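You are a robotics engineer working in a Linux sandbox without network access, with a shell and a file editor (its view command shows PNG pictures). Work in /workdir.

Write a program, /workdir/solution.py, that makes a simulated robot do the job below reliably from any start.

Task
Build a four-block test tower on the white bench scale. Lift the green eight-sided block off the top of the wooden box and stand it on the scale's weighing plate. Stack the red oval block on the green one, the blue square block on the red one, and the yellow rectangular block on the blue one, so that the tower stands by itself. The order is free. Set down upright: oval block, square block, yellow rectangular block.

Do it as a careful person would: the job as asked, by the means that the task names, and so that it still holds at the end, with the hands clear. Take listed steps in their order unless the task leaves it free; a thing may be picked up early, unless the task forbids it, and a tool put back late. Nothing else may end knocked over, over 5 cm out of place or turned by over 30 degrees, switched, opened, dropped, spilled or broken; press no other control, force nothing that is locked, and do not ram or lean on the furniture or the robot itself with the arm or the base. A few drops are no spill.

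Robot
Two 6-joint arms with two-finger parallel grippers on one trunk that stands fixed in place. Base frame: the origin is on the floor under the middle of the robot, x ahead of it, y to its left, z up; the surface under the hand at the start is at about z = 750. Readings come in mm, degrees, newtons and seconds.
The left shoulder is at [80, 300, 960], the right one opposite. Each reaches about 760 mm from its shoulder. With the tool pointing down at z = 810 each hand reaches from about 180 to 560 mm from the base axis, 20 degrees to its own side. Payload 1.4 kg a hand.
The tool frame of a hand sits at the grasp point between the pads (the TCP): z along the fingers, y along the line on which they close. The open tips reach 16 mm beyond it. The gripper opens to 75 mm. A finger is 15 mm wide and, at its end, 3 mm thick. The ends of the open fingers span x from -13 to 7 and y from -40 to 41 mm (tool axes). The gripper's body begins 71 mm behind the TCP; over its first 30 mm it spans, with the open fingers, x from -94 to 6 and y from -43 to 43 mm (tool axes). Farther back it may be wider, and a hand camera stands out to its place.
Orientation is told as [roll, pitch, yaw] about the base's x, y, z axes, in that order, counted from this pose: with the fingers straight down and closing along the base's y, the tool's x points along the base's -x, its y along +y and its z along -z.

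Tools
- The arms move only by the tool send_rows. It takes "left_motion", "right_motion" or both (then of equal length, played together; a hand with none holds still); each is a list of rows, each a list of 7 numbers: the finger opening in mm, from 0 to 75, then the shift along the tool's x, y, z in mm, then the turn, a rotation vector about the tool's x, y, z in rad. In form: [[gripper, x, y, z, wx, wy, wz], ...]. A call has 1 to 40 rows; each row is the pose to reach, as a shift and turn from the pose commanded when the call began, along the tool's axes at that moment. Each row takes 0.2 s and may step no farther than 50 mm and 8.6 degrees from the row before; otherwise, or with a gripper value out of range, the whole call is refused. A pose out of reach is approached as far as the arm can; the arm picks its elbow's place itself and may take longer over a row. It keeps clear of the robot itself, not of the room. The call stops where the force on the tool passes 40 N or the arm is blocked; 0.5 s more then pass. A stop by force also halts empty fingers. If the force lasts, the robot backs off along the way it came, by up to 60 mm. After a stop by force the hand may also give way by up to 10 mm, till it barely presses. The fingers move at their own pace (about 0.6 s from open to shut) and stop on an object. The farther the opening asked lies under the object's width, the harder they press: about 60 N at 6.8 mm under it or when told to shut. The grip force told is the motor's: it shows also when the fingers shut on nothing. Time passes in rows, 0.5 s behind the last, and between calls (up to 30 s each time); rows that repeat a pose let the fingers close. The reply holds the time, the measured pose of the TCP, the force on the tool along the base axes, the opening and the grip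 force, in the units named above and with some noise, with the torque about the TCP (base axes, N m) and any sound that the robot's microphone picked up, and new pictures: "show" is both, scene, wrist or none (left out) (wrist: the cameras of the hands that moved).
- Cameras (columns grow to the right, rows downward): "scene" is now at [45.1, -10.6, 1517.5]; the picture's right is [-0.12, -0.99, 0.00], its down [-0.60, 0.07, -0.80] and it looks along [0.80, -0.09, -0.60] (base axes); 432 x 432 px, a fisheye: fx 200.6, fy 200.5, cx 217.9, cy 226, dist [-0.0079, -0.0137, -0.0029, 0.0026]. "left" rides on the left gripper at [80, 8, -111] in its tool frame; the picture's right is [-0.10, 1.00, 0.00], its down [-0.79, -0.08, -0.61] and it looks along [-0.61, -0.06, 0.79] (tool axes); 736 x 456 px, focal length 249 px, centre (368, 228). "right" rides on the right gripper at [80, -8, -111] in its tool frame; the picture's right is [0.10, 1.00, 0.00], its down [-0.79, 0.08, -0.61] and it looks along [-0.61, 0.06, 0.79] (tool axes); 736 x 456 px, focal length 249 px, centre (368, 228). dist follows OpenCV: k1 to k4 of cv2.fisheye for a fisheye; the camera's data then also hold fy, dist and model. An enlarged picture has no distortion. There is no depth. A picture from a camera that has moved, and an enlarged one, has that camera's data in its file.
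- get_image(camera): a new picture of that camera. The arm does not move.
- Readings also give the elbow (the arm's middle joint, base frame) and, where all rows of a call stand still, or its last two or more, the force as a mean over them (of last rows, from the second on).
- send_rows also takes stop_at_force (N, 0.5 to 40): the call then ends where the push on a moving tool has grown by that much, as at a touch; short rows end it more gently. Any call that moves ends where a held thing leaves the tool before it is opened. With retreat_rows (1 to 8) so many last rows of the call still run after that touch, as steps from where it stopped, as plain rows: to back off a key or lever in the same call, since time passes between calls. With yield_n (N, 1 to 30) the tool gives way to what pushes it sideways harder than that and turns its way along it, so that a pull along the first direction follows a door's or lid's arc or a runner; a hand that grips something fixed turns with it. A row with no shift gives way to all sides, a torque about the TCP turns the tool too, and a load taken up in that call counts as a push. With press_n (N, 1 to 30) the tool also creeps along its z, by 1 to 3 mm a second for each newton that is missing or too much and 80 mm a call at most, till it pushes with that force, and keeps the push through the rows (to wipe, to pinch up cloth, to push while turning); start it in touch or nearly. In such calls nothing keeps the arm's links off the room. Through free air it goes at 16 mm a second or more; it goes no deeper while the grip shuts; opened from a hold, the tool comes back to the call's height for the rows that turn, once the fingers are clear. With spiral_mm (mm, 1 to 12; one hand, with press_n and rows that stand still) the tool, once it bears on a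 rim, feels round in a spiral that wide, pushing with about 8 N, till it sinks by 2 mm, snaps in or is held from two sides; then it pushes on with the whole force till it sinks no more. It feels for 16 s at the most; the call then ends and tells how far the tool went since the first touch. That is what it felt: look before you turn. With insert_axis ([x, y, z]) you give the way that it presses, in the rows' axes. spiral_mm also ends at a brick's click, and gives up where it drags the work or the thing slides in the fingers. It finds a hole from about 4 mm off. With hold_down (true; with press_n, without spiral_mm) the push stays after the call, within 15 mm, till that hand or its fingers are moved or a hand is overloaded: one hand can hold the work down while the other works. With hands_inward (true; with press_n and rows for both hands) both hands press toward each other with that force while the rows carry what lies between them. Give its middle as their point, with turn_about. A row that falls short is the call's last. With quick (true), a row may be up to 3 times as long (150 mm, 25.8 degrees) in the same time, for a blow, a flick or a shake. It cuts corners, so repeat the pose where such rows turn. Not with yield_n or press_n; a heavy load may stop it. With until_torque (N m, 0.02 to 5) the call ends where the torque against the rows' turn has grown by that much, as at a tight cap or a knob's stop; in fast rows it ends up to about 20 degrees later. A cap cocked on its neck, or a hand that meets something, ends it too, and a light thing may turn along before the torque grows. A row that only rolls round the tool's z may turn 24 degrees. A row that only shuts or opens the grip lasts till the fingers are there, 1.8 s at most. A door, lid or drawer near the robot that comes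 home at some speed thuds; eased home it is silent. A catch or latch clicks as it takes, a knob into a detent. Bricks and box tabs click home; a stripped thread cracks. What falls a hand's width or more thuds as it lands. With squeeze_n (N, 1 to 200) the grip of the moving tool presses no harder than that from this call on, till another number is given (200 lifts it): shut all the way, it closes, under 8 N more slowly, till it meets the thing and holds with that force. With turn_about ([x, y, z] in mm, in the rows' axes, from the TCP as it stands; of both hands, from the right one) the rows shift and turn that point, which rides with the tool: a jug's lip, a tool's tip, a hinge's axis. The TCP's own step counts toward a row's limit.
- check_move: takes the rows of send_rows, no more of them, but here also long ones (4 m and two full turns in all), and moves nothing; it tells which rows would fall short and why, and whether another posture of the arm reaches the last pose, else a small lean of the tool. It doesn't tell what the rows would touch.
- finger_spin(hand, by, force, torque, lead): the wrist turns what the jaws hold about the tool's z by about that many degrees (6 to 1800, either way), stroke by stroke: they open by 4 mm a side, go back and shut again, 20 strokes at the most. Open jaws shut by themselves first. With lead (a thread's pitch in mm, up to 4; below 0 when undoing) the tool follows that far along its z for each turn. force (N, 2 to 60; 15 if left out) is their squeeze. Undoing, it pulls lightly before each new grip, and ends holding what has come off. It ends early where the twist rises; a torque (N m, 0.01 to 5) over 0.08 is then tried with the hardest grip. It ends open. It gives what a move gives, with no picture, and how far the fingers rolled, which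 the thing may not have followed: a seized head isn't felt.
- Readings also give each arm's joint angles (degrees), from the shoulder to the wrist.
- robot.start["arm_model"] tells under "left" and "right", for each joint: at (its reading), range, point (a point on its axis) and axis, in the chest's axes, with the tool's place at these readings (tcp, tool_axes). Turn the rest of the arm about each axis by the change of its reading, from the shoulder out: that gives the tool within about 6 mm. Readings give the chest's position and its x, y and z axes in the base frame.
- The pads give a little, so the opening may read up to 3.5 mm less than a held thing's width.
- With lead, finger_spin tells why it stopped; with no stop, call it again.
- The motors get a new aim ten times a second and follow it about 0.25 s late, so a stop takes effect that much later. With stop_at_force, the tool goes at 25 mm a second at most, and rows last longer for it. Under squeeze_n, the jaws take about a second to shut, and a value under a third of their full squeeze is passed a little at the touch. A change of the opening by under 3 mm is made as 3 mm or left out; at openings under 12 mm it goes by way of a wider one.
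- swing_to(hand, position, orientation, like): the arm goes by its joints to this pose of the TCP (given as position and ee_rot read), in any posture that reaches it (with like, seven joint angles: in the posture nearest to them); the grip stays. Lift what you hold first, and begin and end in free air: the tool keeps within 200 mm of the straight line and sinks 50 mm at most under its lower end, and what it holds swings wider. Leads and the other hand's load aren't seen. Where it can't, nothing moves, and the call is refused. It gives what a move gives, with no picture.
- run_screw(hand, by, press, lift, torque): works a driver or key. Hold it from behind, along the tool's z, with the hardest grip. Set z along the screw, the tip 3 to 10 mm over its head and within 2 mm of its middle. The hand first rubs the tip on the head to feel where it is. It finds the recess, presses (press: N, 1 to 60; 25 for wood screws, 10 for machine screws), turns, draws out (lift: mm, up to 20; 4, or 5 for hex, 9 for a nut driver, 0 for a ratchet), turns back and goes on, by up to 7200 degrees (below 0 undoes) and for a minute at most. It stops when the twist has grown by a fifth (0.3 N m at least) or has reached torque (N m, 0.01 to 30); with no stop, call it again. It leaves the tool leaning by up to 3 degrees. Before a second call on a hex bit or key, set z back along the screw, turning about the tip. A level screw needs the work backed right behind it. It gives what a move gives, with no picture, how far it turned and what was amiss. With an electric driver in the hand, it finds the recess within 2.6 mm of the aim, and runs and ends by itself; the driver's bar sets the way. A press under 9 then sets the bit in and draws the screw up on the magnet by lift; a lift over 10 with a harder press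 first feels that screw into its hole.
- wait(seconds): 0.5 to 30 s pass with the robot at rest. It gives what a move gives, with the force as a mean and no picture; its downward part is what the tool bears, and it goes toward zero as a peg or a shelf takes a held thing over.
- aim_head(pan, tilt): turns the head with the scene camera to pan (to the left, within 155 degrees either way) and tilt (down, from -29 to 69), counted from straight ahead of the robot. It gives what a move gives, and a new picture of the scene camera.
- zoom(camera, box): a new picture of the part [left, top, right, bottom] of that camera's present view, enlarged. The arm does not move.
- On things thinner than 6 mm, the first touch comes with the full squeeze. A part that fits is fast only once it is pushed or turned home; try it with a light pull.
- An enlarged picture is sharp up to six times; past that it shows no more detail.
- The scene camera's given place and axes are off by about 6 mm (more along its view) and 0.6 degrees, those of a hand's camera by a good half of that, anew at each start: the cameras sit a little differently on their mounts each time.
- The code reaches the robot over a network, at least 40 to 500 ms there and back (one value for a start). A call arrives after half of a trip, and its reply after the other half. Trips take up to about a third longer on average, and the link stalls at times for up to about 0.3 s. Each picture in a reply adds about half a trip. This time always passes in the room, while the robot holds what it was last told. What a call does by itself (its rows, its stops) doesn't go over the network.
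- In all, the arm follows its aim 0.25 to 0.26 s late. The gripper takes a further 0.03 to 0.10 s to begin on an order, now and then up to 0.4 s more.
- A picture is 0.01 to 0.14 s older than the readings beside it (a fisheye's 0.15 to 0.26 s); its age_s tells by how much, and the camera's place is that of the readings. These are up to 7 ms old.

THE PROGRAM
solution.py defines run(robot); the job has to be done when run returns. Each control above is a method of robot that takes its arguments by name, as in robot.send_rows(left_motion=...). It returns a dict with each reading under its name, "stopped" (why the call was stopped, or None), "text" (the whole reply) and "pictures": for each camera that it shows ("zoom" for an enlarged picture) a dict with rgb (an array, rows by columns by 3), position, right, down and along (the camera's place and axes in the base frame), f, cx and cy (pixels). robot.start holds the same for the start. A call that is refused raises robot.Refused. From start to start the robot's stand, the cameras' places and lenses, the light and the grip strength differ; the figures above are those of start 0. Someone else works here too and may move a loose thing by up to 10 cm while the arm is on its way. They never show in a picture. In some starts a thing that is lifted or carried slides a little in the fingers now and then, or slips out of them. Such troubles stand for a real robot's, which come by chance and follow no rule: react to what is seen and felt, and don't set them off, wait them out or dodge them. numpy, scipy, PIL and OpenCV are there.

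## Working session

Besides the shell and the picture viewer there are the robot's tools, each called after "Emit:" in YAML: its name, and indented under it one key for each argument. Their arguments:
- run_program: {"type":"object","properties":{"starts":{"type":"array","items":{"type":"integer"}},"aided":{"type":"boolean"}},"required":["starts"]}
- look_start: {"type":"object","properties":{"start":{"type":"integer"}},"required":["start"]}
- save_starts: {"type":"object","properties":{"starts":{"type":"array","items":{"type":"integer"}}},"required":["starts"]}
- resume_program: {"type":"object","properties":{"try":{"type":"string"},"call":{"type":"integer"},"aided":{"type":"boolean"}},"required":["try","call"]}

Start 0 reads:
clock: 0.0
left_position: [396.8, 300.7, 884.9]
left_ee_rot: [-0.4, 0.0, 0.0]
left_ft_force: [0.4, 0.4, 0.3]
left_ft_torque: [-0.01, -0.02, 0.03]
left_grip_width: 75.0
left_gripper_force: 0.1
left_joint angles: [-0.3, 26.7, 0.0, 93.3, 60.0, 89.6, -0.3]
left_elbow: [198.9, 301.1, 1196.0]
right_position: [397.5, -301.0, 884.4]
right_ee_rot: [0.1, -0.1, 0.1]
right_ft_force: [0.1, 0.0, 0.1]
right_ft_torque: [-0.03, 0.0, -0.01]
right_grip_width: 75.0
right_gripper_force: 0.0
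right_joint angles: [-0.2, 26.8, 0.0, 93.2, 59.9, 89.9, -0.3]
right_elbow: [199.1, -300.9, 1195.9]
chest position: [-0.0, 0.0, 960.1]
chest axes: [[1.0, 0.0, 0.0], [0.0, 1.0, 0.0], [0.0, 0.0, 1.0]]
head pan, tilt: [-6.6, 36.8]
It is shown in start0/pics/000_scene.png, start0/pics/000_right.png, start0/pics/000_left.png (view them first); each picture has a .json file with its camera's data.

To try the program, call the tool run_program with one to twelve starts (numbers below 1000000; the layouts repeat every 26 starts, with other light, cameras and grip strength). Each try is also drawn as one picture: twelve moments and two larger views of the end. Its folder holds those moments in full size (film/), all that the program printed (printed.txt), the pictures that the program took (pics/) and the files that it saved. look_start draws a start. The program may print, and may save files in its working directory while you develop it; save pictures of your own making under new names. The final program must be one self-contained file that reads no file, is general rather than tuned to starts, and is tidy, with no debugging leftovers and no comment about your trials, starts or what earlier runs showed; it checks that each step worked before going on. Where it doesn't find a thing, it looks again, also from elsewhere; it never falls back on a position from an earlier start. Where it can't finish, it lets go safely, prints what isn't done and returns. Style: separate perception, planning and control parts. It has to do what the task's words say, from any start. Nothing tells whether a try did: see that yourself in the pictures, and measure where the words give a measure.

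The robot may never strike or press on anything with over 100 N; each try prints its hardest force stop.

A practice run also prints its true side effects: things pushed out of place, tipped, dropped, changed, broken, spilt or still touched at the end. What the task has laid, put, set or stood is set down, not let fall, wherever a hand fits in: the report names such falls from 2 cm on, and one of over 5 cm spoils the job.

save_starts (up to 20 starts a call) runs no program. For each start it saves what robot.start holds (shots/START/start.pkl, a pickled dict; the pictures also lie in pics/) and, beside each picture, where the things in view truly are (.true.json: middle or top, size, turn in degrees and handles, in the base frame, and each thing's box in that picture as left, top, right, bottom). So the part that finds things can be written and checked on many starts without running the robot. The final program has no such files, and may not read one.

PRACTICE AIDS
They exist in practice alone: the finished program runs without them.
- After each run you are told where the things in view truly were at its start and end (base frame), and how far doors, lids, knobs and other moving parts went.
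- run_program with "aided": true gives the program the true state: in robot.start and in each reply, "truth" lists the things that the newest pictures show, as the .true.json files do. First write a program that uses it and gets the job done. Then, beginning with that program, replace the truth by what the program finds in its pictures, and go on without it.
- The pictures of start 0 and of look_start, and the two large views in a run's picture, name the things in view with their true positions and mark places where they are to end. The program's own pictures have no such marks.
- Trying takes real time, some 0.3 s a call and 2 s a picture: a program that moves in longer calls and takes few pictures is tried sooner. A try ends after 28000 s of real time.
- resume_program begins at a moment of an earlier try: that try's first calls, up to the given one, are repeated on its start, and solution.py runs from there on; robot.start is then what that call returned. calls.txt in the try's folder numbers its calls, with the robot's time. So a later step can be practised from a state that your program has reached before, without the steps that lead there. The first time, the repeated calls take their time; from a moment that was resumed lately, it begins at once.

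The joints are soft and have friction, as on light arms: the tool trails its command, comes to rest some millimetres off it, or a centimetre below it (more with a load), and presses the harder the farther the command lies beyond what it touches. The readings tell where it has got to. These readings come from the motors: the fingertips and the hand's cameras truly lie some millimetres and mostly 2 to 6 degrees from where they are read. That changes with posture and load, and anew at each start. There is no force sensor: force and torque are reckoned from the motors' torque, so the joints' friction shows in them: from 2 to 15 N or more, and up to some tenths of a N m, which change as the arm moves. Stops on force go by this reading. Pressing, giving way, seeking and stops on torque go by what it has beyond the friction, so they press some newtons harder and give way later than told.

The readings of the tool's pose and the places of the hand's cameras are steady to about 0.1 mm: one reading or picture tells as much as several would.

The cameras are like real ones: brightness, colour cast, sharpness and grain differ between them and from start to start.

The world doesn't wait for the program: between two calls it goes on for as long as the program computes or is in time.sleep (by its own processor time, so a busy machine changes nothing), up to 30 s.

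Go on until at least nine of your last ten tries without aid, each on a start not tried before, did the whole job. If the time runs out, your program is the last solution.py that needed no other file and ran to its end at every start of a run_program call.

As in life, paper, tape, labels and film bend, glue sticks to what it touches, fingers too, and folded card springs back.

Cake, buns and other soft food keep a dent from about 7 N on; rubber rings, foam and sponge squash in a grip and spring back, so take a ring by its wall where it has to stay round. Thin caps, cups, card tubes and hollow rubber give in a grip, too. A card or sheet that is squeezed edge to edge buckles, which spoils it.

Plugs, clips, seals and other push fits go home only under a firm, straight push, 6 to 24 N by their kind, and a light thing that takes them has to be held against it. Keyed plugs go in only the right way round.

```bash
cd /workdir; ls -laR . | head -50; cat start0/pics/*.json; nproc; python3 -c "import cv2, scipy, numpy; print(cv2.__version__, scipy.__version__, numpy.__version__)"; pip list 2>/dev/null
```

```text
.:
total 16
drwxr-xr-x  4 agent agent 4096 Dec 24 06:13 .
drwxr-xr-x 22 root  root  4096 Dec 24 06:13 ..
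drwxr-xr-x  2 agent agent 4096 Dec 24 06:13 pics
drwxr-xr-x  3 agent agent 4096 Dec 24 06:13 start0

./pics:
total 8
drwxr-xr-x 2 agent agent 4096 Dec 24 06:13 .
drwxr-xr-x 4 agent agent 4096 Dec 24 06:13 ..

./start0:
total 12
drwxr-xr-x 3 agent agent 4096 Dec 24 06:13 .
drwxr-xr-x 4 agent agent 4096 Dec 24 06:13 ..
drwxr-xr-x 2 agent agent 4096 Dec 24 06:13 pics

./start0/pics:
total 1168
drwxr-xr-x 2 agent agent   4096 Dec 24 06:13 .
drwxr-xr-x 3 agent agent   4096 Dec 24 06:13 ..
-rw-r--r-- 1 agent agent    197 Jan  1  1970 000_left.json
-rw-r--r-- 1 agent agent 447006 Jan  1  1970 000_left.png
-rw-r--r-- 1 agent agent    194 Jan  1  1970 000_right.json
-rw-r--r-- 1 agent agent 436311 Jan  1  1970 000_right.png
-rw-r--r-- 1 agent agent    273 Jan  1  1970 000_scene.json
-rw-r--r-- 1 agent agent 286493 Jan  1  1970 000_scene.png
{"position": [316.0, 309.7, 995.9], "right": [0.0972, 0.9952, -0.0061], "down": [0.7875, -0.0732, 0.6119], "along": [0.6085, -0.0643, -0.7909], "f": 249.3, "cx": 368.0, "cy": 228.0, "age_s": 0.051}{"position": [317.4, -309.9, 995.6], "right": [-0.0985, 0.9951, 0.0025], "down": [0.7864, 0.0763, 0.6131], "along": [0.6099, 0.0624, -0.79], "f": 249.3, "cx": 368.0, "cy": 228.0, "age_s": 0.053}{"position": [45.1, -10.6, 1517.5], "right": [-0.1152, -0.9933, 0.0], "down": [-0.5954, 0.069, -0.8005], "along": [0.7951, -0.0922, -0.5994], "f": 200.6, "cx": 217.9, "cy": 226.0, "fy": 200.5, "dist": [-0.0079, -0.0137, -0.0029, 0.0026], "model": "fisheye", "age_s": 0.184}2
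4.12.0 1.16.1 2.3.5
```

View /workdir/start0/pics/000_scene.png

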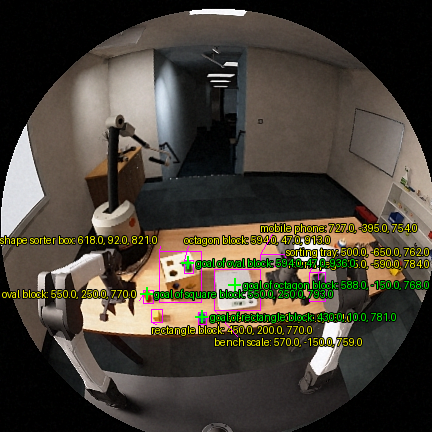

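View /workdir/start0/pics/000_right.png

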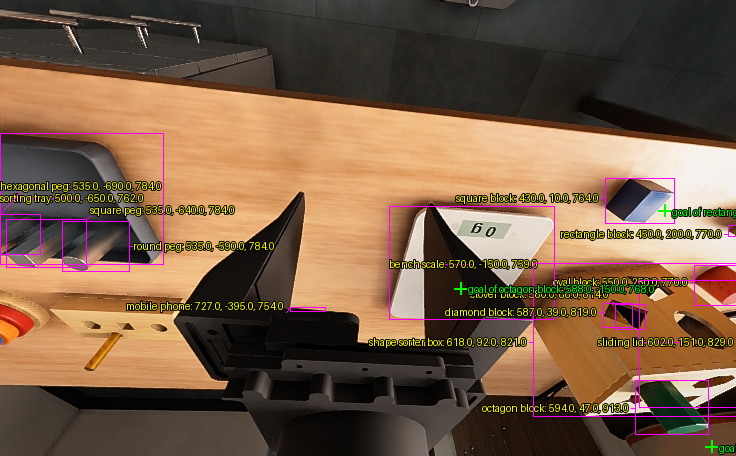

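View /workdir/start0/pics/000_left.png

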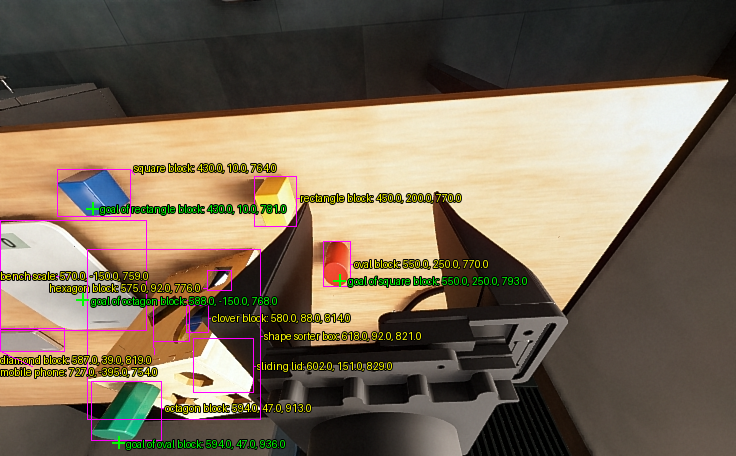

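Emit:
save_starts:
  starts: [0,1,2,3,4,5,6,7,8,9,10,11,12,13,14,15,16,17,18,19]

```text
shots/0: start.pkl, pics/000_scene.true.json, pics/000_right.true.json, pics/000_left.true.json
shots/1: start.pkl, pics/000_scene.true.json, pics/000_right.true.json, pics/000_left.true.json
shots/2: start.pkl, pics/000_scene.true.json, pics/000_right.true.json, pics/000_left.true.json
shots/3: start.pkl, pics/000_scene.true.json, pics/000_right.true.json, pics/000_left.true.json
shots/4: start.pkl, pics/000_scene.true.json, pics/000_right.true.json, pics/000_left.true.json
shots/5: start.pkl, pics/000_scene.true.json, pics/000_right.true.json, pics/000_left.true.json
shots/6: start.pkl, pics/000_scene.true.json, pics/000_right.true.json, pics/000_left.true.json
shots/7: start.pkl, pics/000_scene.true.json, pics/000_right.true.json, pics/000_left.true.json
shots/8: start.pkl, pics/000_scene.true.json, pics/000_right.true.json, pics/000_left.true.json
shots/9: start.pkl, pics/000_scene.true.json, pics/000_right.true.json, pics/000_left.true.json
shots/10: start.pkl, pics/000_scene.true.json, pics/000_right.true.json, pics/000_left.true.json
shots/11: start.pkl, pics/000_scene.true.json, pics/000_right.true.json, pics/000_left.true.json
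shots/12: start.pkl, pics/000_scene.true.json, pics/000_right.true.json, pics/000_left.true.json
shots/13: start.pkl, pics/000_scene.true.json, pics/000_right.true.json, pics/000_left.true.json
shots/14: start.pkl, pics/000_scene.true.json, pics/000_right.true.json, pics/000_left.true.json
shots/15: start.pkl, pics/000_scene.true.json, pics/000_right.true.json, pics/000_left.true.json
shots/16: start.pkl, pics/000_scene.true.json, pics/000_right.true.json, pics/000_left.true.json
shots/17: start.pkl, pics/000_scene.true.json, pics/000_right.true.json, pics/000_left.true.json
shots/18: start.pkl, pics/000_scene.true.json, pics/000_right.true.json, pics/000_left.true.json
shots/19: start.pkl, pics/000_scene.true.json, pics/000_right.true.json, pics/000_left.true.json
```

```bash
cd /workdir; cat shots/0/pics/000_scene.true.json; echo; ls shots/0/pics; python3 -c "
import pickle
d=pickle.load(open('shots/0/start.pkl','rb'))
for k,v in d.items():
    if k=='pictures':
        for c,p in v.items(): print(c,{a:(b.shape if hasattr(b,'shape') and b.ndim>1 else b) for a,b in p.items()})
    else: print(k,repr(v))
"
```

```text
{"time_s": 0.0, "things": [{"name": "octagon block", "centre": [594.0, 47.0, 913.0], "size": [33.0, 33.0, 40.0], "yaw": -90.0, "tilt": 0, "foot_top_z": [893.0, 933.0], "box": [184, 260, 193, 273]}, {"name": "bench scale pan", "top": [588.0, -150.0, 768.0], "size": [146.0, 140.0], "yaw": -90.0}, {"name": "oval block", "centre": [550.0, 250.0, 770.0], "size": [31.0, 45.0, 40.0], "yaw": -90.0, "tilt": 0, "foot_top_z": [750.0, 790.0], "box": [143, 290, 153, 303]}, {"name": "square block", "centre": [430.0, 10.0, 764.0], "size": [28.0, 28.0, 40.0], "yaw": -90.0, "tilt": 90, "foot_top_z": [750.0, 778.0], "box": [198, 312, 206, 324]}, {"name": "rectangle block",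 "centre": [450.0, 200.0, 770.0], "size": [24.0, 38.0, 40.0], "yaw": -90.0, "tilt": 0, "foot_top_z": [750.0, 790.0], "box": [151, 309, 162, 322]}, {"name": "sliding lid", "centre": [602.0, 151.0, 829.0], "handles": [[597.0, 152.0, 866.0]], "moves": "slides", "axis": [0.0, 0.0, 1.0], "now": -0.0, "shut_open": [0.0, 120.0]}, {"name": "bench scale", "centre": [570.0, -150.0, 759.0], "size": [170.0, 220.0, 18.0], "yaw": -90.0, "tilt": 0, "foot_top_z": [750.0, 768.0], "box": [214, 269, 260, 310]}, {"name": "clover block", "centre": [580.0, 88.0, 814.0], "size": [36.0, 36.0, 40.0], "yaw": -4.0, "tilt": 79, "foot_top_z": [792.0, 836.0]}, {"name": "hexagon block", "centre": [575.0, 92.0, 776.0], "size": [38.0, 33.0, 40.0], "yaw": -70.0, "tilt": 90, "foot_top_z": [759.0, 793.0]}, {"name": "shape sorter box", "centre": [618.0, 92.0, 821.0], "size": [142.0, 140.0, 143.0], "yaw": -74.0, "tilt": 0, "foot_top_z": [750.0, 893.0], "box": [159, 251, 201, 302]}, {"name": "diamond block", "centre": [587.0, 39.0, 819.0], "size": [49.0, 40.0, 40.0], "yaw": -40.0, "tilt": 0, "foot_top_z": [799.0, 839.0]}, {"name": "round peg", "centre": [535.0, -590.0, 784.0], "size": [22.0, 22.0, 60.0], "yaw": -90.0, "tilt": 0, "foot_top_z": [754.0, 814.0], "box": [318, 272, 325, 283]}, {"name": "mobile phone", "centre": [727.0, -395.0, 754.0], "size": [146.0, 70.0, 8.0], "yaw": -94.0, "tilt": 0, "foot_top_z": [750.0, 758.0], "box": [260, 254, 285, 266]}, {"name": "square peg", "centre": [535.0, -640.0, 784.0], "size": [18.0, 18.0, 60.0], "yaw": -90.0, "tilt": 0, "foot_top_z": [754.0, 814.0]}, {"name": "sorting tray", "centre": [500.0, -650.0, 762.0], "size": [200.0, 150.0, 25.0], "yaw": -90.0, "tilt": 0, "foot_top_z": [750.0, 775.0], "box": [309, 272, 325, 301]}, {"name": "hexagonal peg", "centre": [535.0,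 -690.0, 784.0], "size": [25.0, 22.0, 60.0], "yaw": -90.0, "tilt": 0, "foot_top_z": [754.0, 814.0]}]}
000_left.json
000_left.png
000_left.true.json
000_right.json
000_right.png
000_right.true.json
000_scene.json
000_scene.png
000_scene.true.json
stopped None
text 'clock: 0.0\nleft_position: [396.8, 300.7, 884.9]\nleft_ee_rot: [-0.4, 0.0, 0.0]\nleft_ft_force: [0.4, 0.4, 0.3]\nleft_ft_torque: [-0.01, -0.02, 0.03]\nleft_grip_width: 75.0\nleft_gripper_force: 0.1\nleft_joint angles: [-0.3, 26.7, 0.0, 93.3, 60.0, 89.6, -0.3]\nleft_elbow: [198.9, 301.1, 1196.0]\nright_position: [397.5, -301.0, 884.4]\nright_ee_rot: [0.1, -0.1, 0.1]\nright_ft_force: [0.1, 0.0, 0.1]\nright_ft_torque: [-0.03, 0.0, -0.01]\nright_grip_width: 75.0\nright_gripper_force: 0.0\nright_joint angles: [-0.2, 26.8, 0.0, 93.2, 59.9, 89.9, -0.3]\nright_elbow: [199.1, -300.9, 1195.9]\nchest position: [-0.0, 0.0, 960.1]\nchest axes: [[1.0, 0.0, 0.0], [0.0, 1.0, 0.0], [0.0, 0.0, 1.0]]\nhead pan, tilt: [-6.6, 36.8]'
clock 0.0
left_position [396.8, 300.7, 884.9]
left_ee_rot [-0.4, 0.0, 0.0]
left_ft_force [0.4, 0.4, 0.3]
left_ft_torque [-0.01, -0.02, 0.03]
left_grip_width 75.0
left_gripper_force 0.1
left_joint angles [-0.3, 26.7, 0.0, 93.3, 60.0, 89.6, -0.3]
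left_elbow [198.9, 301.1, 1196.0]
right_position [397.5, -301.0, 884.4]
right_ee_rot [0.1, -0.1, 0.1]
right_ft_force [0.1, 0.0, 0.1]
right_ft_torque [-0.03, 0.0, -0.01]
right_grip_width 75.0
right_gripper_force 0.0
right_joint angles [-0.2, 26.8, 0.0, 93.2, 59.9, 89.9, -0.3]
right_elbow [199.1, -300.9, 1195.9]
chest position [-0.0, 0.0, 960.1]
chest axes [[1.0, 0.0, 0.0], [0.0, 1.0, 0.0], [0.0, 0.0, 1.0]]
head pan, tilt [-6.6, 36.8]
scene {'position': array([  45.1,  -10.6, 1517.5]), 'right': array([-0.1152, -0.9933,  0.    ]), 'down': array([-0.5954,  0.069 , -0.8005]), 'along': array([ 0.7951, -0.0922, -0.5994]), 'f': 200.6, 'cx': 217.9, 'cy': 226.0, 'fy': 200.5, 'dist': array([-0.0079, -0.0137, -0.0029,  0.0026]), 'model': 'fisheye', 'age_s': 0.184, 'rgb': (432, 432, 3)}
right {'position': array([ 317.4, -309.9,  995.6]), 'right': array([-0.0985,  0.9951,  0.0025]), 'down': array([0.7864, 0.0763, 0.6131]), 'along': array([ 0.6099,  0.0624, -0.79  ]), 'f': 249.3, 'cx': 368.0, 'cy': 228.0, 'age_s': 0.053, 'rgb': (456, 736, 3)}
left {'position': array([316. , 309.7, 995.9]), 'right': array([ 0.0972,  0.9952, -0.0061]), 'down': array([ 0.7875, -0.0732,  0.6119]), 'along': array([ 0.6085, -0.0643, -0.7909]), 'f': 249.3, 'cx': 368.0, 'cy': 228.0, 'age_s': 0.051, 'rgb': (456, 736, 3)}
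arm_model {'left': {'at': [-0.28, 26.73, 0.0, 93.29, 59.98, 89.62, -0.29], 'range': [[-148.0, 173.0], [-88.0, 118.0], [0.0, 0.0], [2.0, 175.0], [-88.0, 88.0], [2.0, 178.0], [-118.0, 118.0]], 'point': [[60.0, 300.0, -40.9], [80.0, 300.1, 0.0], [80.0, 300.1, 0.0], [198.7, 300.7, 235.8], [440.9, 301.9, 165.2], [480.4, 302.1, 91.2], [440.9, 301.6, 55.9]], 'axis': [[0.0, 0.0, -1.0], [-0.0049, 1.0, 0.0], [0.0, 0.0, 0.0], [-0.0049, 1.0, 0.0], [-0.0049, 1.0, 0.0], [1.0, 0.0049, -0.0001], [0.0001, 0.0066, 1.0]], 'slides': [False, False, False, False, False, False, False], 'tcp': [396.9, 300.8, -75.1], 'tool_axes': [[-1.0, 0.0001, 0.0001], [0.0001, 1.0, -0.0066], [-0.0001, -0.0066, -1.0]]}, 'right': {'at': [-0.23, 26.83, 0.0, 93.24, 59.86, 89.88, -0.28], 'range': [[-148.0, 173.0], [-88.0, 118.0], [0.0, 0.0], [2.0, 175.0], [-88.0, 88.0], [2.0, 178.0], [-118.0, 118.0]], 'point': [[60.0, -300.0, -40.9], [80.0, -300.1, 0.0], [80.0, -300.1, 0.0], [199.1, -300.5, 235.6], [441.2, -301.5, 164.8], [480.8, -301.7, 90.8], [441.4, -301.4, 55.5]], 'axis': [[0.0, 0.0, 1.0], [0.004, 1.0, 0.0], [0.0, 0.0, 0.0], [0.004, 1.0, 0.0], [0.004, 1.0, 0.0], [-1.0, 0.004, -0.0013], [0.0013, 0.0021, -1.0]], 'slides': [False, False, False, False, False, False, False], 'tcp': [397.5, -301.2, -75.6], 'tool_axes': [[-1.0, -0.001, -0.0013], [-0.001, 1.0, 0.0021], [0.0013, 0.0021, -1.0]]}}
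```

Emit:
save_starts:
  starts: [20,21,22,23,24,25,26,27,28,29,30,31,32,33,34,35,36,37,38,39]

```text
shots/20: start.pkl, pics/000_scene.true.json, pics/000_right.true.json, pics/000_left.true.json
shots/21: start.pkl, pics/000_scene.true.json, pics/000_right.true.json, pics/000_left.true.json
shots/22: start.pkl, pics/000_scene.true.json, pics/000_right.true.json, pics/000_left.true.json
shots/23: start.pkl, pics/000_scene.true.json, pics/000_right.true.json, pics/000_left.true.json
shots/24: start.pkl, pics/000_scene.true.json, pics/000_right.true.json, pics/000_left.true.json
shots/25: start.pkl, pics/000_scene.true.json, pics/000_right.true.json, pics/000_left.true.json
shots/26: start.pkl, pics/000_scene.true.json, pics/000_right.true.json, pics/000_left.true.json
shots/27: start.pkl, pics/000_scene.true.json, pics/000_right.true.json, pics/000_left.true.json
shots/28: start.pkl, pics/000_scene.true.json, pics/000_right.true.json, pics/000_left.true.json
shots/29: start.pkl, pics/000_scene.true.json, pics/000_right.true.json, pics/000_left.true.json
shots/30: start.pkl, pics/000_scene.true.json, pics/000_right.true.json, pics/000_left.true.json
shots/31: start.pkl, pics/000_scene.true.json, pics/000_right.true.json, pics/000_left.true.json
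shots/32: start.pkl, pics/000_scene.true.json, pics/000_right.true.json, pics/000_left.true.json
shots/33: start.pkl, pics/000_scene.true.json, pics/000_right.true.json, pics/000_left.true.json
shots/34: start.pkl, pics/000_scene.true.json, pics/000_right.true.json, pics/000_left.true.json
shots/35: start.pkl, pics/000_scene.true.json, pics/000_right.true.json, pics/000_left.true.json
shots/36: start.pkl, pics/000_scene.true.json, pics/000_right.true.json, pics/000_left.true.json
shots/37: start.pkl, pics/000_scene.true.json, pics/000_right.true.json, pics/000_left.true.json
shots/38: start.pkl, pics/000_scene.true.json, pics/000_right.true.json, pics/000_left.true.json
shots/39: start.pkl, pics/000_scene.true.json, pics/000_right.true.json, pics/000_left.true.json
```

```bash
cd /workdir; cat > tab.py <<'E'
import json,glob,pickle,sys
for s in range(40):
    th={}
    for c in ['scene','left','right']:
        for t in json.load(open(f'shots/{s}/pics/000_{c}.true.json'))['things']: th.setdefault(t['name'],t)
    d=pickle.load(open(f'shots/{s}/start.pkl','rb'))
    print(s,d['head pan, tilt'],d['left_position'],d['right_position'],d['chest position'])
    for n in ['octagon block','oval block','square block','rectangle block','bench scale','bench scale pan','shape sorter box']:
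        t=th.get(n)
        if t: print('   ',n,t.get('centre',t.get('top')),t['size'],t['yaw'],t.get('tilt'),t.get('foot_top_z'))
        else: print('   ',n,None)
    print('     others',[(n,t.get('centre')) for n,t in th.items() if n not in ['octagon block','oval block','square block','rectangle block','bench scale','bench scale pan','shape sorter box']])
E
python3 tab.py | grep -v others | head -220
```

```text
0 [-6.6, 36.8] [396.8, 300.7, 884.9] [397.5, -301.0, 884.4] [-0.0, 0.0, 960.1]
    octagon block [594.0, 47.0, 913.0] [33.0, 33.0, 40.0] -90.0 0 [893.0, 933.0]
    oval block [550.0, 250.0, 770.0] [31.0, 45.0, 40.0] -90.0 0 [750.0, 790.0]
    square block [430.0, 10.0, 764.0] [28.0, 28.0, 40.0] -90.0 90 [750.0, 778.0]
    rectangle block [450.0, 200.0, 770.0] [24.0, 38.0, 40.0] -90.0 0 [750.0, 790.0]
    bench scale [570.0, -150.0, 759.0] [170.0, 220.0, 18.0] -90.0 0 [750.0, 768.0]
    bench scale pan [588.0, -150.0, 768.0] [146.0, 140.0] -90.0 None None
    shape sorter box [618.0, 92.0, 821.0] [142.0, 140.0, 143.0] -74.0 0 [750.0, 893.0]
1 [24.8, 42.4] [393.9, 299.9, 889.8] [396.9, -297.5, 884.1] [-0.1, 0.1, 960.1]
    octagon block [544.0, 47.0, 913.0] [33.0, 33.0, 40.0] -90.0 0 [893.0, 933.0]
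    oval block [500.0, 250.0, 770.0] [31.0, 45.0, 40.0] -90.0 0 [750.0, 790.0]
    square block [380.0, 10.0, 764.0] [28.0, 28.0, 40.0] -90.0 90 [750.0, 778.0]
    rectangle block [400.0, 200.0, 770.0] [24.0, 38.0, 40.0] -90.0 0 [750.0, 790.0]
    bench scale [520.0, -150.0, 759.0] [170.0, 220.0, 18.0] -90.0 0 [750.0, 768.0]
    bench scale pan [538.0, -150.0, 768.0] [146.0, 140.0] -90.0 None None
    shape sorter box [568.0, 92.0, 821.0] [142.0, 140.0, 143.0] -74.0 0 [750.0, 893.0]
2 [-17.0, 68.8] [393.2, 302.4, 890.1] [395.7, -299.6, 884.1] [-0.1, 0.0, 960.0]
    octagon block [544.0, -53.0, 913.0] [33.0, 33.0, 40.0] -90.0 0 [893.0, 933.0]
    oval block [500.0, 150.0, 770.0] [31.0, 45.0, 40.0] -90.0 0 [750.0, 790.0]
    square block [380.0, -90.0, 764.0] [28.0, 28.0, 40.0] -90.0 90 [750.0, 778.0]
    rectangle block [400.0, 100.0, 770.0] [24.0, 38.0, 40.0] -90.0 0 [750.0, 790.0]
    bench scale [520.0, -250.0, 759.0] [170.0, 220.0, 18.0] -90.0 0 [750.0, 768.0]
    bench scale pan [538.0, -250.0, 768.0] [146.0, 140.0] -90.0 None None
    shape sorter box [568.0, -8.0, 821.0] [142.0, 140.0, 143.0] -74.0 0 [750.0, 893.0]
3 [26.7, 63.9] [398.1, 298.0, 884.5] [398.2, -299.6, 883.8] [-0.1, -0.1, 960.0]
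    octagon block [544.0, -3.0, 913.0] [33.0, 33.0, 40.0] -90.0 0 [893.0, 933.0]
    oval block [500.0, 200.0, 770.0] [31.0, 45.0, 40.0] -90.0 0 [750.0, 790.0]
    square block [380.0, -40.0, 764.0] [28.0, 28.0, 40.0] -90.0 90 [750.0, 778.0]
    rectangle block [400.0, 150.0, 770.0] [24.0, 38.0, 40.0] -90.0 0 [750.0, 790.0]
    bench scale [520.0, -200.0, 759.0] [170.0, 220.0, 18.0] -90.0 0 [750.0, 768.0]
    bench scale pan [538.0, -200.0, 768.0] [146.0, 140.0] -90.0 None None
    shape sorter box [568.0, 42.0, 821.0] [142.0, 140.0, 143.0] -74.0 0 [750.0, 893.0]
4 [1.5, 66.4] [397.2, 300.7, 886.0] [398.0, -301.6, 884.6] [-0.0, 0.1, 960.0]
    octagon block [594.0, 47.0, 913.0] [33.0, 33.0, 40.0] -90.0 0 [893.0, 933.0]
    oval block [550.0, 250.0, 770.0] [31.0, 45.0, 40.0] -90.0 0 [750.0, 790.0]
    square block [430.0, 10.0, 764.0] [28.0, 28.0, 40.0] -90.0 90 [750.0, 778.0]
    rectangle block [450.0, 200.0, 770.0] [24.0, 38.0, 40.0] -90.0 0 [750.0, 790.0]
    bench scale [570.0, -150.0, 759.0] [170.0, 220.0, 18.0] -90.0 0 [750.0, 768.0]
    bench scale pan [588.0, -150.0, 768.0] [146.0, 140.0] -90.0 None None
    shape sorter box [618.0, 92.0, 821.0] [142.0, 140.0, 143.0] -74.0 0 [750.0, 893.0]
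5 [-1.7, 53.9] [399.7, 301.2, 885.8] [398.0, -301.1, 884.7] [-0.1, 0.0, 959.9]
    octagon block [544.0, 47.0, 913.0] [33.0, 33.0, 40.0] -90.0 0 [893.0, 933.0]
    oval block [500.0, 250.0, 770.0] [31.0, 45.0, 40.0] -90.0 0 [750.0, 790.0]
    square block [380.0, 10.0, 764.0] [28.0, 28.0, 40.0] -90.0 90 [750.0, 778.0]
    rectangle block [400.0, 200.0, 770.0] [24.0, 38.0, 40.0] -90.0 0 [750.0, 790.0]
    bench scale [520.0, -150.0, 759.0] [170.0, 220.0, 18.0] -90.0 0 [750.0, 768.0]
    bench scale pan [538.0, -150.0, 768.0] [146.0, 140.0] -90.0 None None
    shape sorter box [568.0, 92.0, 821.0] [142.0, 140.0, 143.0] -74.0 0 [750.0, 893.0]
6 [8.0, 40.4] [394.5, 300.4, 891.8] [398.7, -300.1, 884.4] [-0.1, 0.0, 960.1]
    octagon block [544.0, -53.0, 913.0] [33.0, 33.0, 40.0] -90.0 0 [893.0, 933.0]
    oval block [500.0, 150.0, 770.0] [31.0, 45.0, 40.0] -90.0 0 [750.0, 790.0]
    square block [380.0, -90.0, 764.0] [28.0, 28.0, 40.0] -90.0 90 [750.0, 778.0]
    rectangle block [400.0, 100.0, 770.0] [24.0, 38.0, 40.0] -90.0 0 [750.0, 790.0]
    bench scale [520.0, -250.0, 759.0] [170.0, 220.0, 18.0] -90.0 0 [750.0, 768.0]
    bench scale pan [538.0, -250.0, 768.0] [146.0, 140.0] -90.0 None None
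    shape sorter box [568.0, -8.0, 821.0] [142.0, 140.0, 143.0] -74.0 0 [750.0, 893.0]
7 [-16.7, 52.3] [398.2, 300.7, 885.4] [398.9, -300.5, 884.6] [-0.1, 0.1, 960.2]
    octagon block [544.0, -3.0, 913.0] [33.0, 33.0, 40.0] -90.0 0 [893.0, 933.0]
    oval block [500.0, 200.0, 770.0] [31.0, 45.0, 40.0] -90.0 0 [750.0, 790.0]
    square block [380.0, -40.0, 764.0] [28.0, 28.0, 40.0] -90.0 90 [750.0, 778.0]
    rectangle block [400.0, 150.0, 770.0] [24.0, 38.0, 40.0] -90.0 0 [750.0, 790.0]
    bench scale [520.0, -200.0, 759.0] [170.0, 220.0, 18.0] -90.0 0 [750.0, 768.0]
    bench scale pan [538.0, -200.0, 768.0] [146.0, 140.0] -90.0 None None
    shape sorter box [568.0, 42.0, 821.0] [142.0, 140.0, 143.0] -74.0 0 [750.0, 893.0]
8 [1.3, 51.6] [398.5, 303.1, 885.6] [397.8, -302.9, 884.8] [0.2, -0.1, 959.9]
    octagon block [594.0, 47.0, 913.0] [33.0, 33.0, 40.0] -90.0 0 [893.0, 933.0]
    oval block [550.0, 250.0, 770.0] [31.0, 45.0, 40.0] -90.0 0 [750.0, 790.0]
    square block [430.0, 10.0, 764.0] [28.0, 28.0, 40.0] -90.0 90 [750.0, 778.0]
    rectangle block [450.0, 200.0, 770.0] [24.0, 38.0, 40.0] -90.0 0 [750.0, 790.0]
    bench scale [570.0, -150.0, 759.0] [170.0, 220.0, 18.0] -90.0 0 [750.0, 768.0]
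    bench scale pan [588.0, -150.0, 768.0] [146.0, 140.0] -90.0 None None
    shape sorter box [618.0, 92.0, 821.0] [142.0, 140.0, 143.0] -74.0 0 [750.0, 893.0]
9 [-20.9, 68.8] [397.6, 298.7, 886.2] [397.6, -300.7, 884.6] [0.0, -0.0, 959.8]
    octagon block [544.0, 47.0, 913.0] [33.0, 33.0, 40.0] -90.0 0 [893.0, 933.0]
    oval block [500.0, 250.0, 770.0] [31.0, 45.0, 40.0] -90.0 0 [750.0, 790.0]
    square block [380.0, 10.0, 764.0] [28.0, 28.0, 40.0] -90.0 90 [750.0, 778.0]
    rectangle block [400.0, 200.0, 770.0] [24.0, 38.0, 40.0] -90.0 0 [750.0, 790.0]
    bench scale [520.0, -150.0, 759.0] [170.0, 220.0, 18.0] -90.0 0 [750.0, 768.0]
    bench scale pan [538.0, -150.0, 768.0] [146.0, 140.0] -90.0 None None
    shape sorter box [568.0, 92.0, 821.0] [142.0, 140.0, 143.0] -74.0 0 [750.0, 893.0]
10 [13.8, 53.5] [395.1, 303.1, 887.1] [396.6, -302.4, 884.0] [0.0, -0.1, 959.9]
    octagon block [544.0, -53.0, 913.0] [33.0, 33.0, 40.0] -90.0 0 [893.0, 933.0]
    oval block [500.0, 150.0, 770.0] [31.0, 45.0, 40.0] -90.0 0 [750.0, 790.0]
    square block [380.0, -90.0, 764.0] [28.0, 28.0, 40.0] -90.0 90 [750.0, 778.0]
    rectangle block [400.0, 100.0, 770.0] [24.0, 38.0, 40.0] -90.0 0 [750.0, 790.0]
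    bench scale [520.0, -250.0, 759.0] [170.0, 220.0, 18.0] -90.0 0 [750.0, 768.0]
    bench scale pan [538.0, -250.0, 768.0] [146.0, 140.0] -90.0 None None
    shape sorter box [568.0, -8.0, 821.0] [142.0, 140.0, 143.0] -74.0 0 [750.0, 893.0]
11 [-13.4, 36.9] [396.4, 297.6, 884.6] [397.4, -297.4, 884.3] [-0.0, -0.2, 959.8]
    octagon block [544.0, -3.0, 913.0] [33.0, 33.0, 40.0] -90.0 0 [893.0, 933.0]
    oval block [500.0, 200.0, 770.0] [31.0, 45.0, 40.0] -90.0 0 [750.0, 790.0]
    square block [380.0, -40.0, 764.0] [28.0, 28.0, 40.0] -90.0 90 [750.0, 778.0]
    rectangle block [400.0, 150.0, 770.0] [24.0, 38.0, 40.0] -90.0 0 [750.0, 790.0]
    bench scale [520.0, -200.0, 759.0] [170.0, 220.0, 18.0] -90.0 0 [750.0, 768.0]
    bench scale pan [538.0, -200.0, 768.0] [146.0, 140.0] -90.0 None None
    shape sorter box [568.0, 42.0, 821.0] [142.0, 140.0, 143.0] -74.0 0 [750.0, 893.0]
12 [-22.8, 41.4] [397.5, 297.0, 884.1] [397.0, -300.8, 883.8] [-0.0, -0.1, 960.0]
    octagon block [594.0, 47.0, 913.0] [33.0, 33.0, 40.0] -90.0 0 [893.0, 933.0]
    oval block [550.0, 250.0, 770.0] [31.0, 45.0, 40.0] -90.0 0 [750.0, 790.0]
    square block [430.0, 10.0, 764.0] [28.0, 28.0, 40.0] -90.0 90 [750.0, 778.0]
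    rectangle block [450.0, 200.0, 770.0] [24.0, 38.0, 40.0] -90.0 0 [750.0, 790.0]
    bench scale [570.0, -150.0, 759.0] [170.0, 220.0, 18.0] -90.0 0 [750.0, 768.0]
    bench scale pan [588.0, -150.0, 768.0] [146.0, 140.0] -90.0 None None
    shape sorter box [618.0, 92.0, 821.0] [142.0, 140.0, 143.0] -74.0 0 [750.0, 893.0]
13 [6.3, 56.0] [397.3, 301.1, 885.0] [397.6, -300.5, 884.5] [-0.0, 0.1, 960.1]
    octagon block [544.0, 47.0, 913.0] [33.0, 33.0, 40.0] -90.0 0 [893.0, 933.0]
    oval block [500.0, 250.0, 770.0] [31.0, 45.0, 40.0] -90.0 0 [750.0, 790.0]
    square block [380.0, 10.0, 764.0] [28.0, 28.0, 40.0] -90.0 90 [750.0, 778.0]
    rectangle block [400.0, 200.0, 770.0] [24.0, 38.0, 40.0] -90.0 0 [750.0, 790.0]
    bench scale [520.0, -150.0, 759.0] [170.0, 220.0, 18.0] -90.0 0 [750.0, 768.0]
    bench scale pan [538.0, -150.0, 768.0] [146.0, 140.0] -90.0 None None
    shape sorter box [568.0, 92.0, 821.0] [142.0, 140.0, 143.0] -74.0 0 [750.0, 893.0]
14 [-17.9, 59.5] [396.9, 297.5, 885.4] [397.3, -300.1, 884.4] [0.0, 0.0, 959.9]
    octagon block [544.0, -53.0, 913.0] [33.0, 33.0, 40.0] -90.0 0 [893.0, 933.0]
    oval block [500.0, 150.0, 770.0] [31.0, 45.0, 40.0] -90.0 0 [750.0, 790.0]
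    square block [380.0, -90.0, 764.0] [28.0, 28.0, 40.0] -90.0 90 [750.0, 778.0]
    rectangle block [400.0, 100.0, 770.0] [24.0, 38.0, 40.0] -90.0 0 [750.0, 790.0]
    bench scale [520.0, -250.0, 759.0] [170.0, 220.0, 18.0] -90.0 0 [750.0, 768.0]
    bench scale pan [538.0, -250.0, 768.0] [146.0, 140.0] -90.0 None None
    shape sorter box [568.0, -8.0, 821.0] [142.0, 140.0, 143.0] -74.0 0 [750.0, 893.0]
15 [-12.5, 53.0] [398.9, 301.7, 884.8] [396.7, -299.7, 884.1] [-0.0, -0.2, 960.2]
    octagon block [544.0, -3.0, 913.0] [33.0, 33.0, 40.0] -90.0 0 [893.0, 933.0]
    oval block [500.0, 200.0, 770.0] [31.0, 45.0, 40.0] -90.0 0 [750.0, 790.0]
    square block [380.0, -40.0, 764.0] [28.0, 28.0, 40.0] -90.0 90 [750.0, 778.0]
    rectangle block [400.0, 150.0, 770.0] [24.0, 38.0, 40.0] -90.0 0 [750.0, 790.0]
    bench scale [520.0, -200.0, 759.0] [170.0, 220.0, 18.0] -90.0 0 [750.0, 768.0]
    bench scale pan [538.0, -200.0, 768.0] [146.0, 140.0] -90.0 None None
    shape sorter box [568.0, 42.0, 821.0] [142.0, 140.0, 143.0] -74.0 0 [750.0, 893.0]
16 [-13.9, 45.7] [394.2, 299.6, 887.5] [396.2, -297.0, 884.0] [0.2, 0.1, 959.9]
    octagon block [594.0, 47.0, 913.0] [33.0, 33.0, 40.0] -90.0 0 [893.0, 933.0]
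    oval block [550.0, 250.0, 770.0] [31.0, 45.0, 40.0] -90.0 0 [750.0, 790.0]
    square block [430.0, 10.0, 764.0] [28.0, 28.0, 40.0] -90.0 90 [750.0, 778.0]
    rectangle block [450.0, 200.0, 770.0] [24.0, 38.0, 40.0] -90.0 0 [750.0, 790.0]
    bench scale [570.0, -150.0, 759.0] [170.0, 220.0, 18.0] -90.0 0 [750.0, 768.0]
    bench scale pan [588.0, -150.0, 768.0] [146.0, 140.0] -90.0 None None
    shape sorter box [618.0, 92.0, 821.0] [142.0, 140.0, 143.0] -74.0 0 [750.0, 893.0]
17 [28.8, 65.8] [397.1, 299.4, 885.7] [399.4, -301.1, 884.5] [-0.0, 0.0, 959.9]
    octagon block [544.0, 47.0, 913.0] [33.0, 33.0, 40.0] -90.0 0 [893.0, 933.0]
    oval block [500.0, 250.0, 770.0] [31.0, 45.0, 40.0] -90.0 0 [750.0, 790.0]
    square block [380.0, 10.0, 764.0] [28.0, 28.0, 40.0] -90.0 90 [750.0, 778.0]
    rectangle block [400.0, 200.0, 770.0] [24.0, 38.0, 40.0] -90.0 0 [750.0, 790.0]
    bench scale [520.0, -150.0, 759.0] [170.0, 220.0, 18.0] -90.0 0 [750.0, 768.0]
    bench scale pan [538.0, -150.0, 768.0] [146.0, 140.0] -90.0 None None
    shape sorter box [568.0, 92.0, 821.0] [142.0, 140.0, 143.0] -74.0 0 [750.0, 893.0]
18 [-1.6, 68.8] [396.9, 299.9, 885.2] [399.3, -299.5, 884.5] [0.1, -0.0, 960.0]
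    octagon block [544.0, -53.0, 913.0] [33.0, 33.0, 40.0] -90.0 0 [893.0, 933.0]
    oval block [500.0, 150.0, 770.0] [31.0, 45.0, 40.0] -90.0 0 [750.0, 790.0]
    square block [380.0, -90.0, 764.0] [28.0, 28.0, 40.0] -90.0 90 [750.0, 778.0]
    rectangle block [400.0, 100.0, 770.0] [24.0, 38.0, 40.0] -90.0 0 [750.0, 790.0]
    bench scale [520.0, -250.0, 759.0] [170.0, 220.0, 18.0] -90.0 0 [750.0, 768.0]
    bench scale pan [538.0, -250.0, 768.0] [146.0, 140.0] -90.0 None None
    shape sorter box [568.0, -8.0, 821.0] [142.0, 140.0, 143.0] -74.0 0 [750.0, 893.0]
19 [21.8, 39.4] [397.7, 299.1, 884.2] [395.9, -297.4, 884.3] [-0.0, -0.2, 960.0]
    octagon block [544.0, -3.0, 913.0] [33.0, 33.0, 40.0] -90.0 0 [893.0, 933.0]
    oval block [500.0, 200.0, 770.0] [31.0, 45.0, 40.0] -90.0 0 [750.0, 790.0]
    square block [380.0, -40.0, 764.0] [28.0, 28.0, 40.0] -90.0 90 [750.0, 778.0]
    rectangle block [400.0, 150.0, 770.0] [24.0, 38.0, 40.0] -90.0 0 [750.0, 790.0]
    bench scale [520.0, -200.0, 759.0] [170.0, 220.0, 18.0] -90.0 0 [750.0, 768.0]
    bench scale pan [538.0, -200.0, 768.0] [146.0, 140.0] -90.0 None None
    shape sorter box [568.0, 42.0, 821.0] [142.0, 140.0, 143.0] -74.0 0 [750.0, 893.0]
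20 [-29.0, 68.8] [398.7, 302.4, 885.8] [394.7, -300.8, 884.5] [-0.0, -0.0, 960.1]
    octagon block [544.0, -53.0, 913.0] [33.0, 33.0, 40.0] -90.0 0 [893.0, 933.0]
    oval block [500.0, 150.0, 770.0] [31.0, 45.0, 40.0] -90.0 0 [750.0, 790.0]
    square block [380.0, -90.0, 764.0] [28.0, 28.0, 40.0] -90.0 90 [750.0, 778.0]
    rectangle block [400.0, 100.0, 770.0] [24.0, 38.0, 40.0] -90.0 0 [750.0, 790.0]
    bench scale [520.0, -250.0, 759.0] [170.0, 220.0, 18.0] -90.0 0 [750.0, 768.0]
    bench scale pan [538.0, -250.0, 768.0] [146.0, 140.0] -90.0 None None
    shape sorter box [568.0, -8.0, 821.0] [142.0, 140.0, 143.0] -74.0 0 [750.0, 893.0]
21 [13.0, 68.3] [397.0, 300.6, 885.3] [398.6, -299.1, 884.5] [-0.0, 0.1, 959.9]
    octagon block [544.0, -3.0, 913.0] [33.0, 33.0, 40.0] -90.0 0 [893.0, 933.0]
    oval block [500.0, 200.0, 770.0] [31.0, 45.0, 40.0] -90.0 0 [750.0, 790.0]
    square block [380.0, -40.0, 764.0] [28.0, 28.0, 40.0] -90.0 90 [750.0, 778.0]
    rectangle block [400.0, 150.0, 770.0] [24.0, 38.0, 40.0] -90.0 0 [750.0, 790.0]
    bench scale [520.0, -200.0, 759.0] [170.0, 220.0, 18.0] -90.0 0 [750.0, 768.0]
    bench scale pan [538.0, -200.0, 768.0] [146.0, 140.0] -90.0 None None
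    shape sorter box [568.0, 42.0, 821.0] [142.0, 140.0, 143.0] -74.0 0 [750.0, 893.0]
22 [1.3, 46.1] [396.4, 299.9, 884.5] [395.4, -302.6, 884.5] [-0.2, 0.0, 960.0]
    octagon block [544.0, -53.0, 913.0] [33.0, 33.0, 40.0] -90.0 0 [893.0, 933.0]
    oval block [500.0, 150.0, 770.0] [31.0, 45.0, 40.0] -90.0 0 [750.0, 790.0]
    square block [380.0, -90.0, 764.0] [28.0, 28.0, 40.0] -90.0 90 [750.0, 778.0]
    rectangle block [400.0, 100.0, 770.0] [24.0, 38.0, 40.0] -90.0 0 [750.0, 790.0]
    bench scale [520.0, -250.0, 759.0] [170.0, 220.0, 18.0] -90.0 0 [750.0, 768.0]
    bench scale pan [538.0, -250.0, 768.0] [146.0, 140.0] -90.0 None None
    shape sorter box [568.0, -8.0, 821.0] [142.0, 140.0, 143.0] -74.0 0 [750.0, 893.0]
23 [-22.1, 37.5] [399.4, 303.4, 884.9] [397.4, -299.4, 884.4] [-0.1, -0.1, 960.0]
    octagon block [544.0, -3.0, 913.0] [33.0, 33.0, 40.0] -90.0 0 [893.0, 933.0]
    oval block [500.0, 200.0, 770.0] [31.0, 45.0, 40.0] -90.0 0 [750.0, 790.0]
    square block [380.0, -40.0, 764.0] [28.0, 28.0, 40.0] -90.0 90 [750.0, 778.0]
    rectangle block [400.0, 150.0, 770.0] [24.0, 38.0, 40.0] -90.0 0 [750.0, 790.0]
    bench scale [520.0, -200.0, 759.0] [170.0, 220.0, 18.0] -90.0 0 [750.0, 768.0]
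    bench scale pan [538.0, -200.0, 768.0] [146.0, 140.0] -90.0 None None
    shape sorter box [568.0, 42.0, 821.0] [142.0, 140.0, 143.0] -74.0 0 [750.0, 893.0]
24 [-31.2, 56.3] [399.4, 300.4, 885.3] [397.2, -299.5, 884.4] [-0.1, 0.0, 959.9]
    octagon block [544.0, -3.0, 913.0] [33.0, 33.0, 40.0] -90.0 0 [893.0, 933.0]
    oval block [500.0, 200.0, 770.0] [31.0, 45.0, 40.0] -90.0 0 [750.0, 790.0]
    square block [380.0, -40.0, 764.0] [28.0, 28.0, 40.0] -90.0 90 [750.0, 778.0]
    rectangle block [400.0, 150.0, 770.0] [24.0, 38.0, 40.0] -90.0 0 [750.0, 790.0]
    bench scale [520.0, -200.0, 759.0] [170.0, 220.0, 18.0] -90.0 0 [750.0, 768.0]
    bench scale pan [538.0, -200.0, 768.0] [146.0, 140.0] -90.0 None None
    shape sorter box [568.0, 42.0, 821.0] [142.0, 140.0, 143.0] -74.0 0 [750.0, 893.0]
25 [-18.8, 51.2] [397.5, 297.7, 885.0] [398.0, -297.3, 884.6] [-0.0, -0.0, 960.0]
    octagon block [544.0, -3.0, 913.0] [33.0, 33.0, 40.0] -90.0 0 [893.0, 933.0]
    oval block [500.0, 200.0, 770.0] [31.0, 45.0, 40.0] -90.0 0 [750.0, 790.0]
    square block [380.0, -40.0, 764.0] [28.0, 28.0, 40.0] -90.0 90 [750.0, 778.0]
    rectangle block [400.0, 150.0, 770.0] [24.0, 38.0, 40.0] -90.0 0 [750.0, 790.0]
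    bench scale [520.0, -200.0, 759.0] [170.0, 220.0, 18.0] -90.0 0 [750.0, 768.0]
    bench scale pan [538.0, -200.0, 768.0] [146.0, 140.0] -90.0 None None
    shape sorter box [568.0, 42.0, 821.0] [142.0, 140.0, 143.0] -74.0 0 [750.0, 893.0]
26 [-6.4, 62.3] [397.3, 298.1, 885.5] [397.7, -300.6, 884.6] [-0.0, -0.0, 960.1]
    octagon block [594.0, 47.0, 913.0] [33.0, 33.0, 40.0] -90.0 0 [893.0, 933.0]
    oval block [550.0, 250.0, 770.0] [31.0, 45.0, 40.0] -90.0 0 [750.0, 790.0]
    square block [430.0, 10.0, 764.0] [28.0, 28.0, 40.0] -90.0 90 [750.0, 778.0]
    rectangle block [450.0, 200.0, 770.0] [24.0, 38.0, 40.0] -90.0 0 [750.0, 790.0]
    bench scale [570.0, -150.0, 759.0] [170.0, 220.0, 18.0] -90.0 0 [750.0, 768.0]
    bench scale pan [588.0, -150.0, 768.0] [146.0, 140.0] -90.0 None None
    shape sorter box [618.0, 92.0, 821.0] [142.0, 140.0, 143.0] -74.0 0 [750.0, 893.0]
27 [5.4, 53.9] [392.8, 297.7, 888.7] [396.8, -302.0, 884.2] [0.1, -0.1, 960.0]
    octagon block [544.0, 47.0, 913.0] [33.0, 33.0, 40.0] -90.0 0 [893.0, 933.0]
    oval block [500.0, 250.0, 770.0] [31.0, 45.0, 40.0] -90.0 0 [750.0, 790.0]
    square block [380.0, 10.0, 764.0] [28.0, 28.0, 40.0] -90.0 90 [750.0, 778.0]
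```

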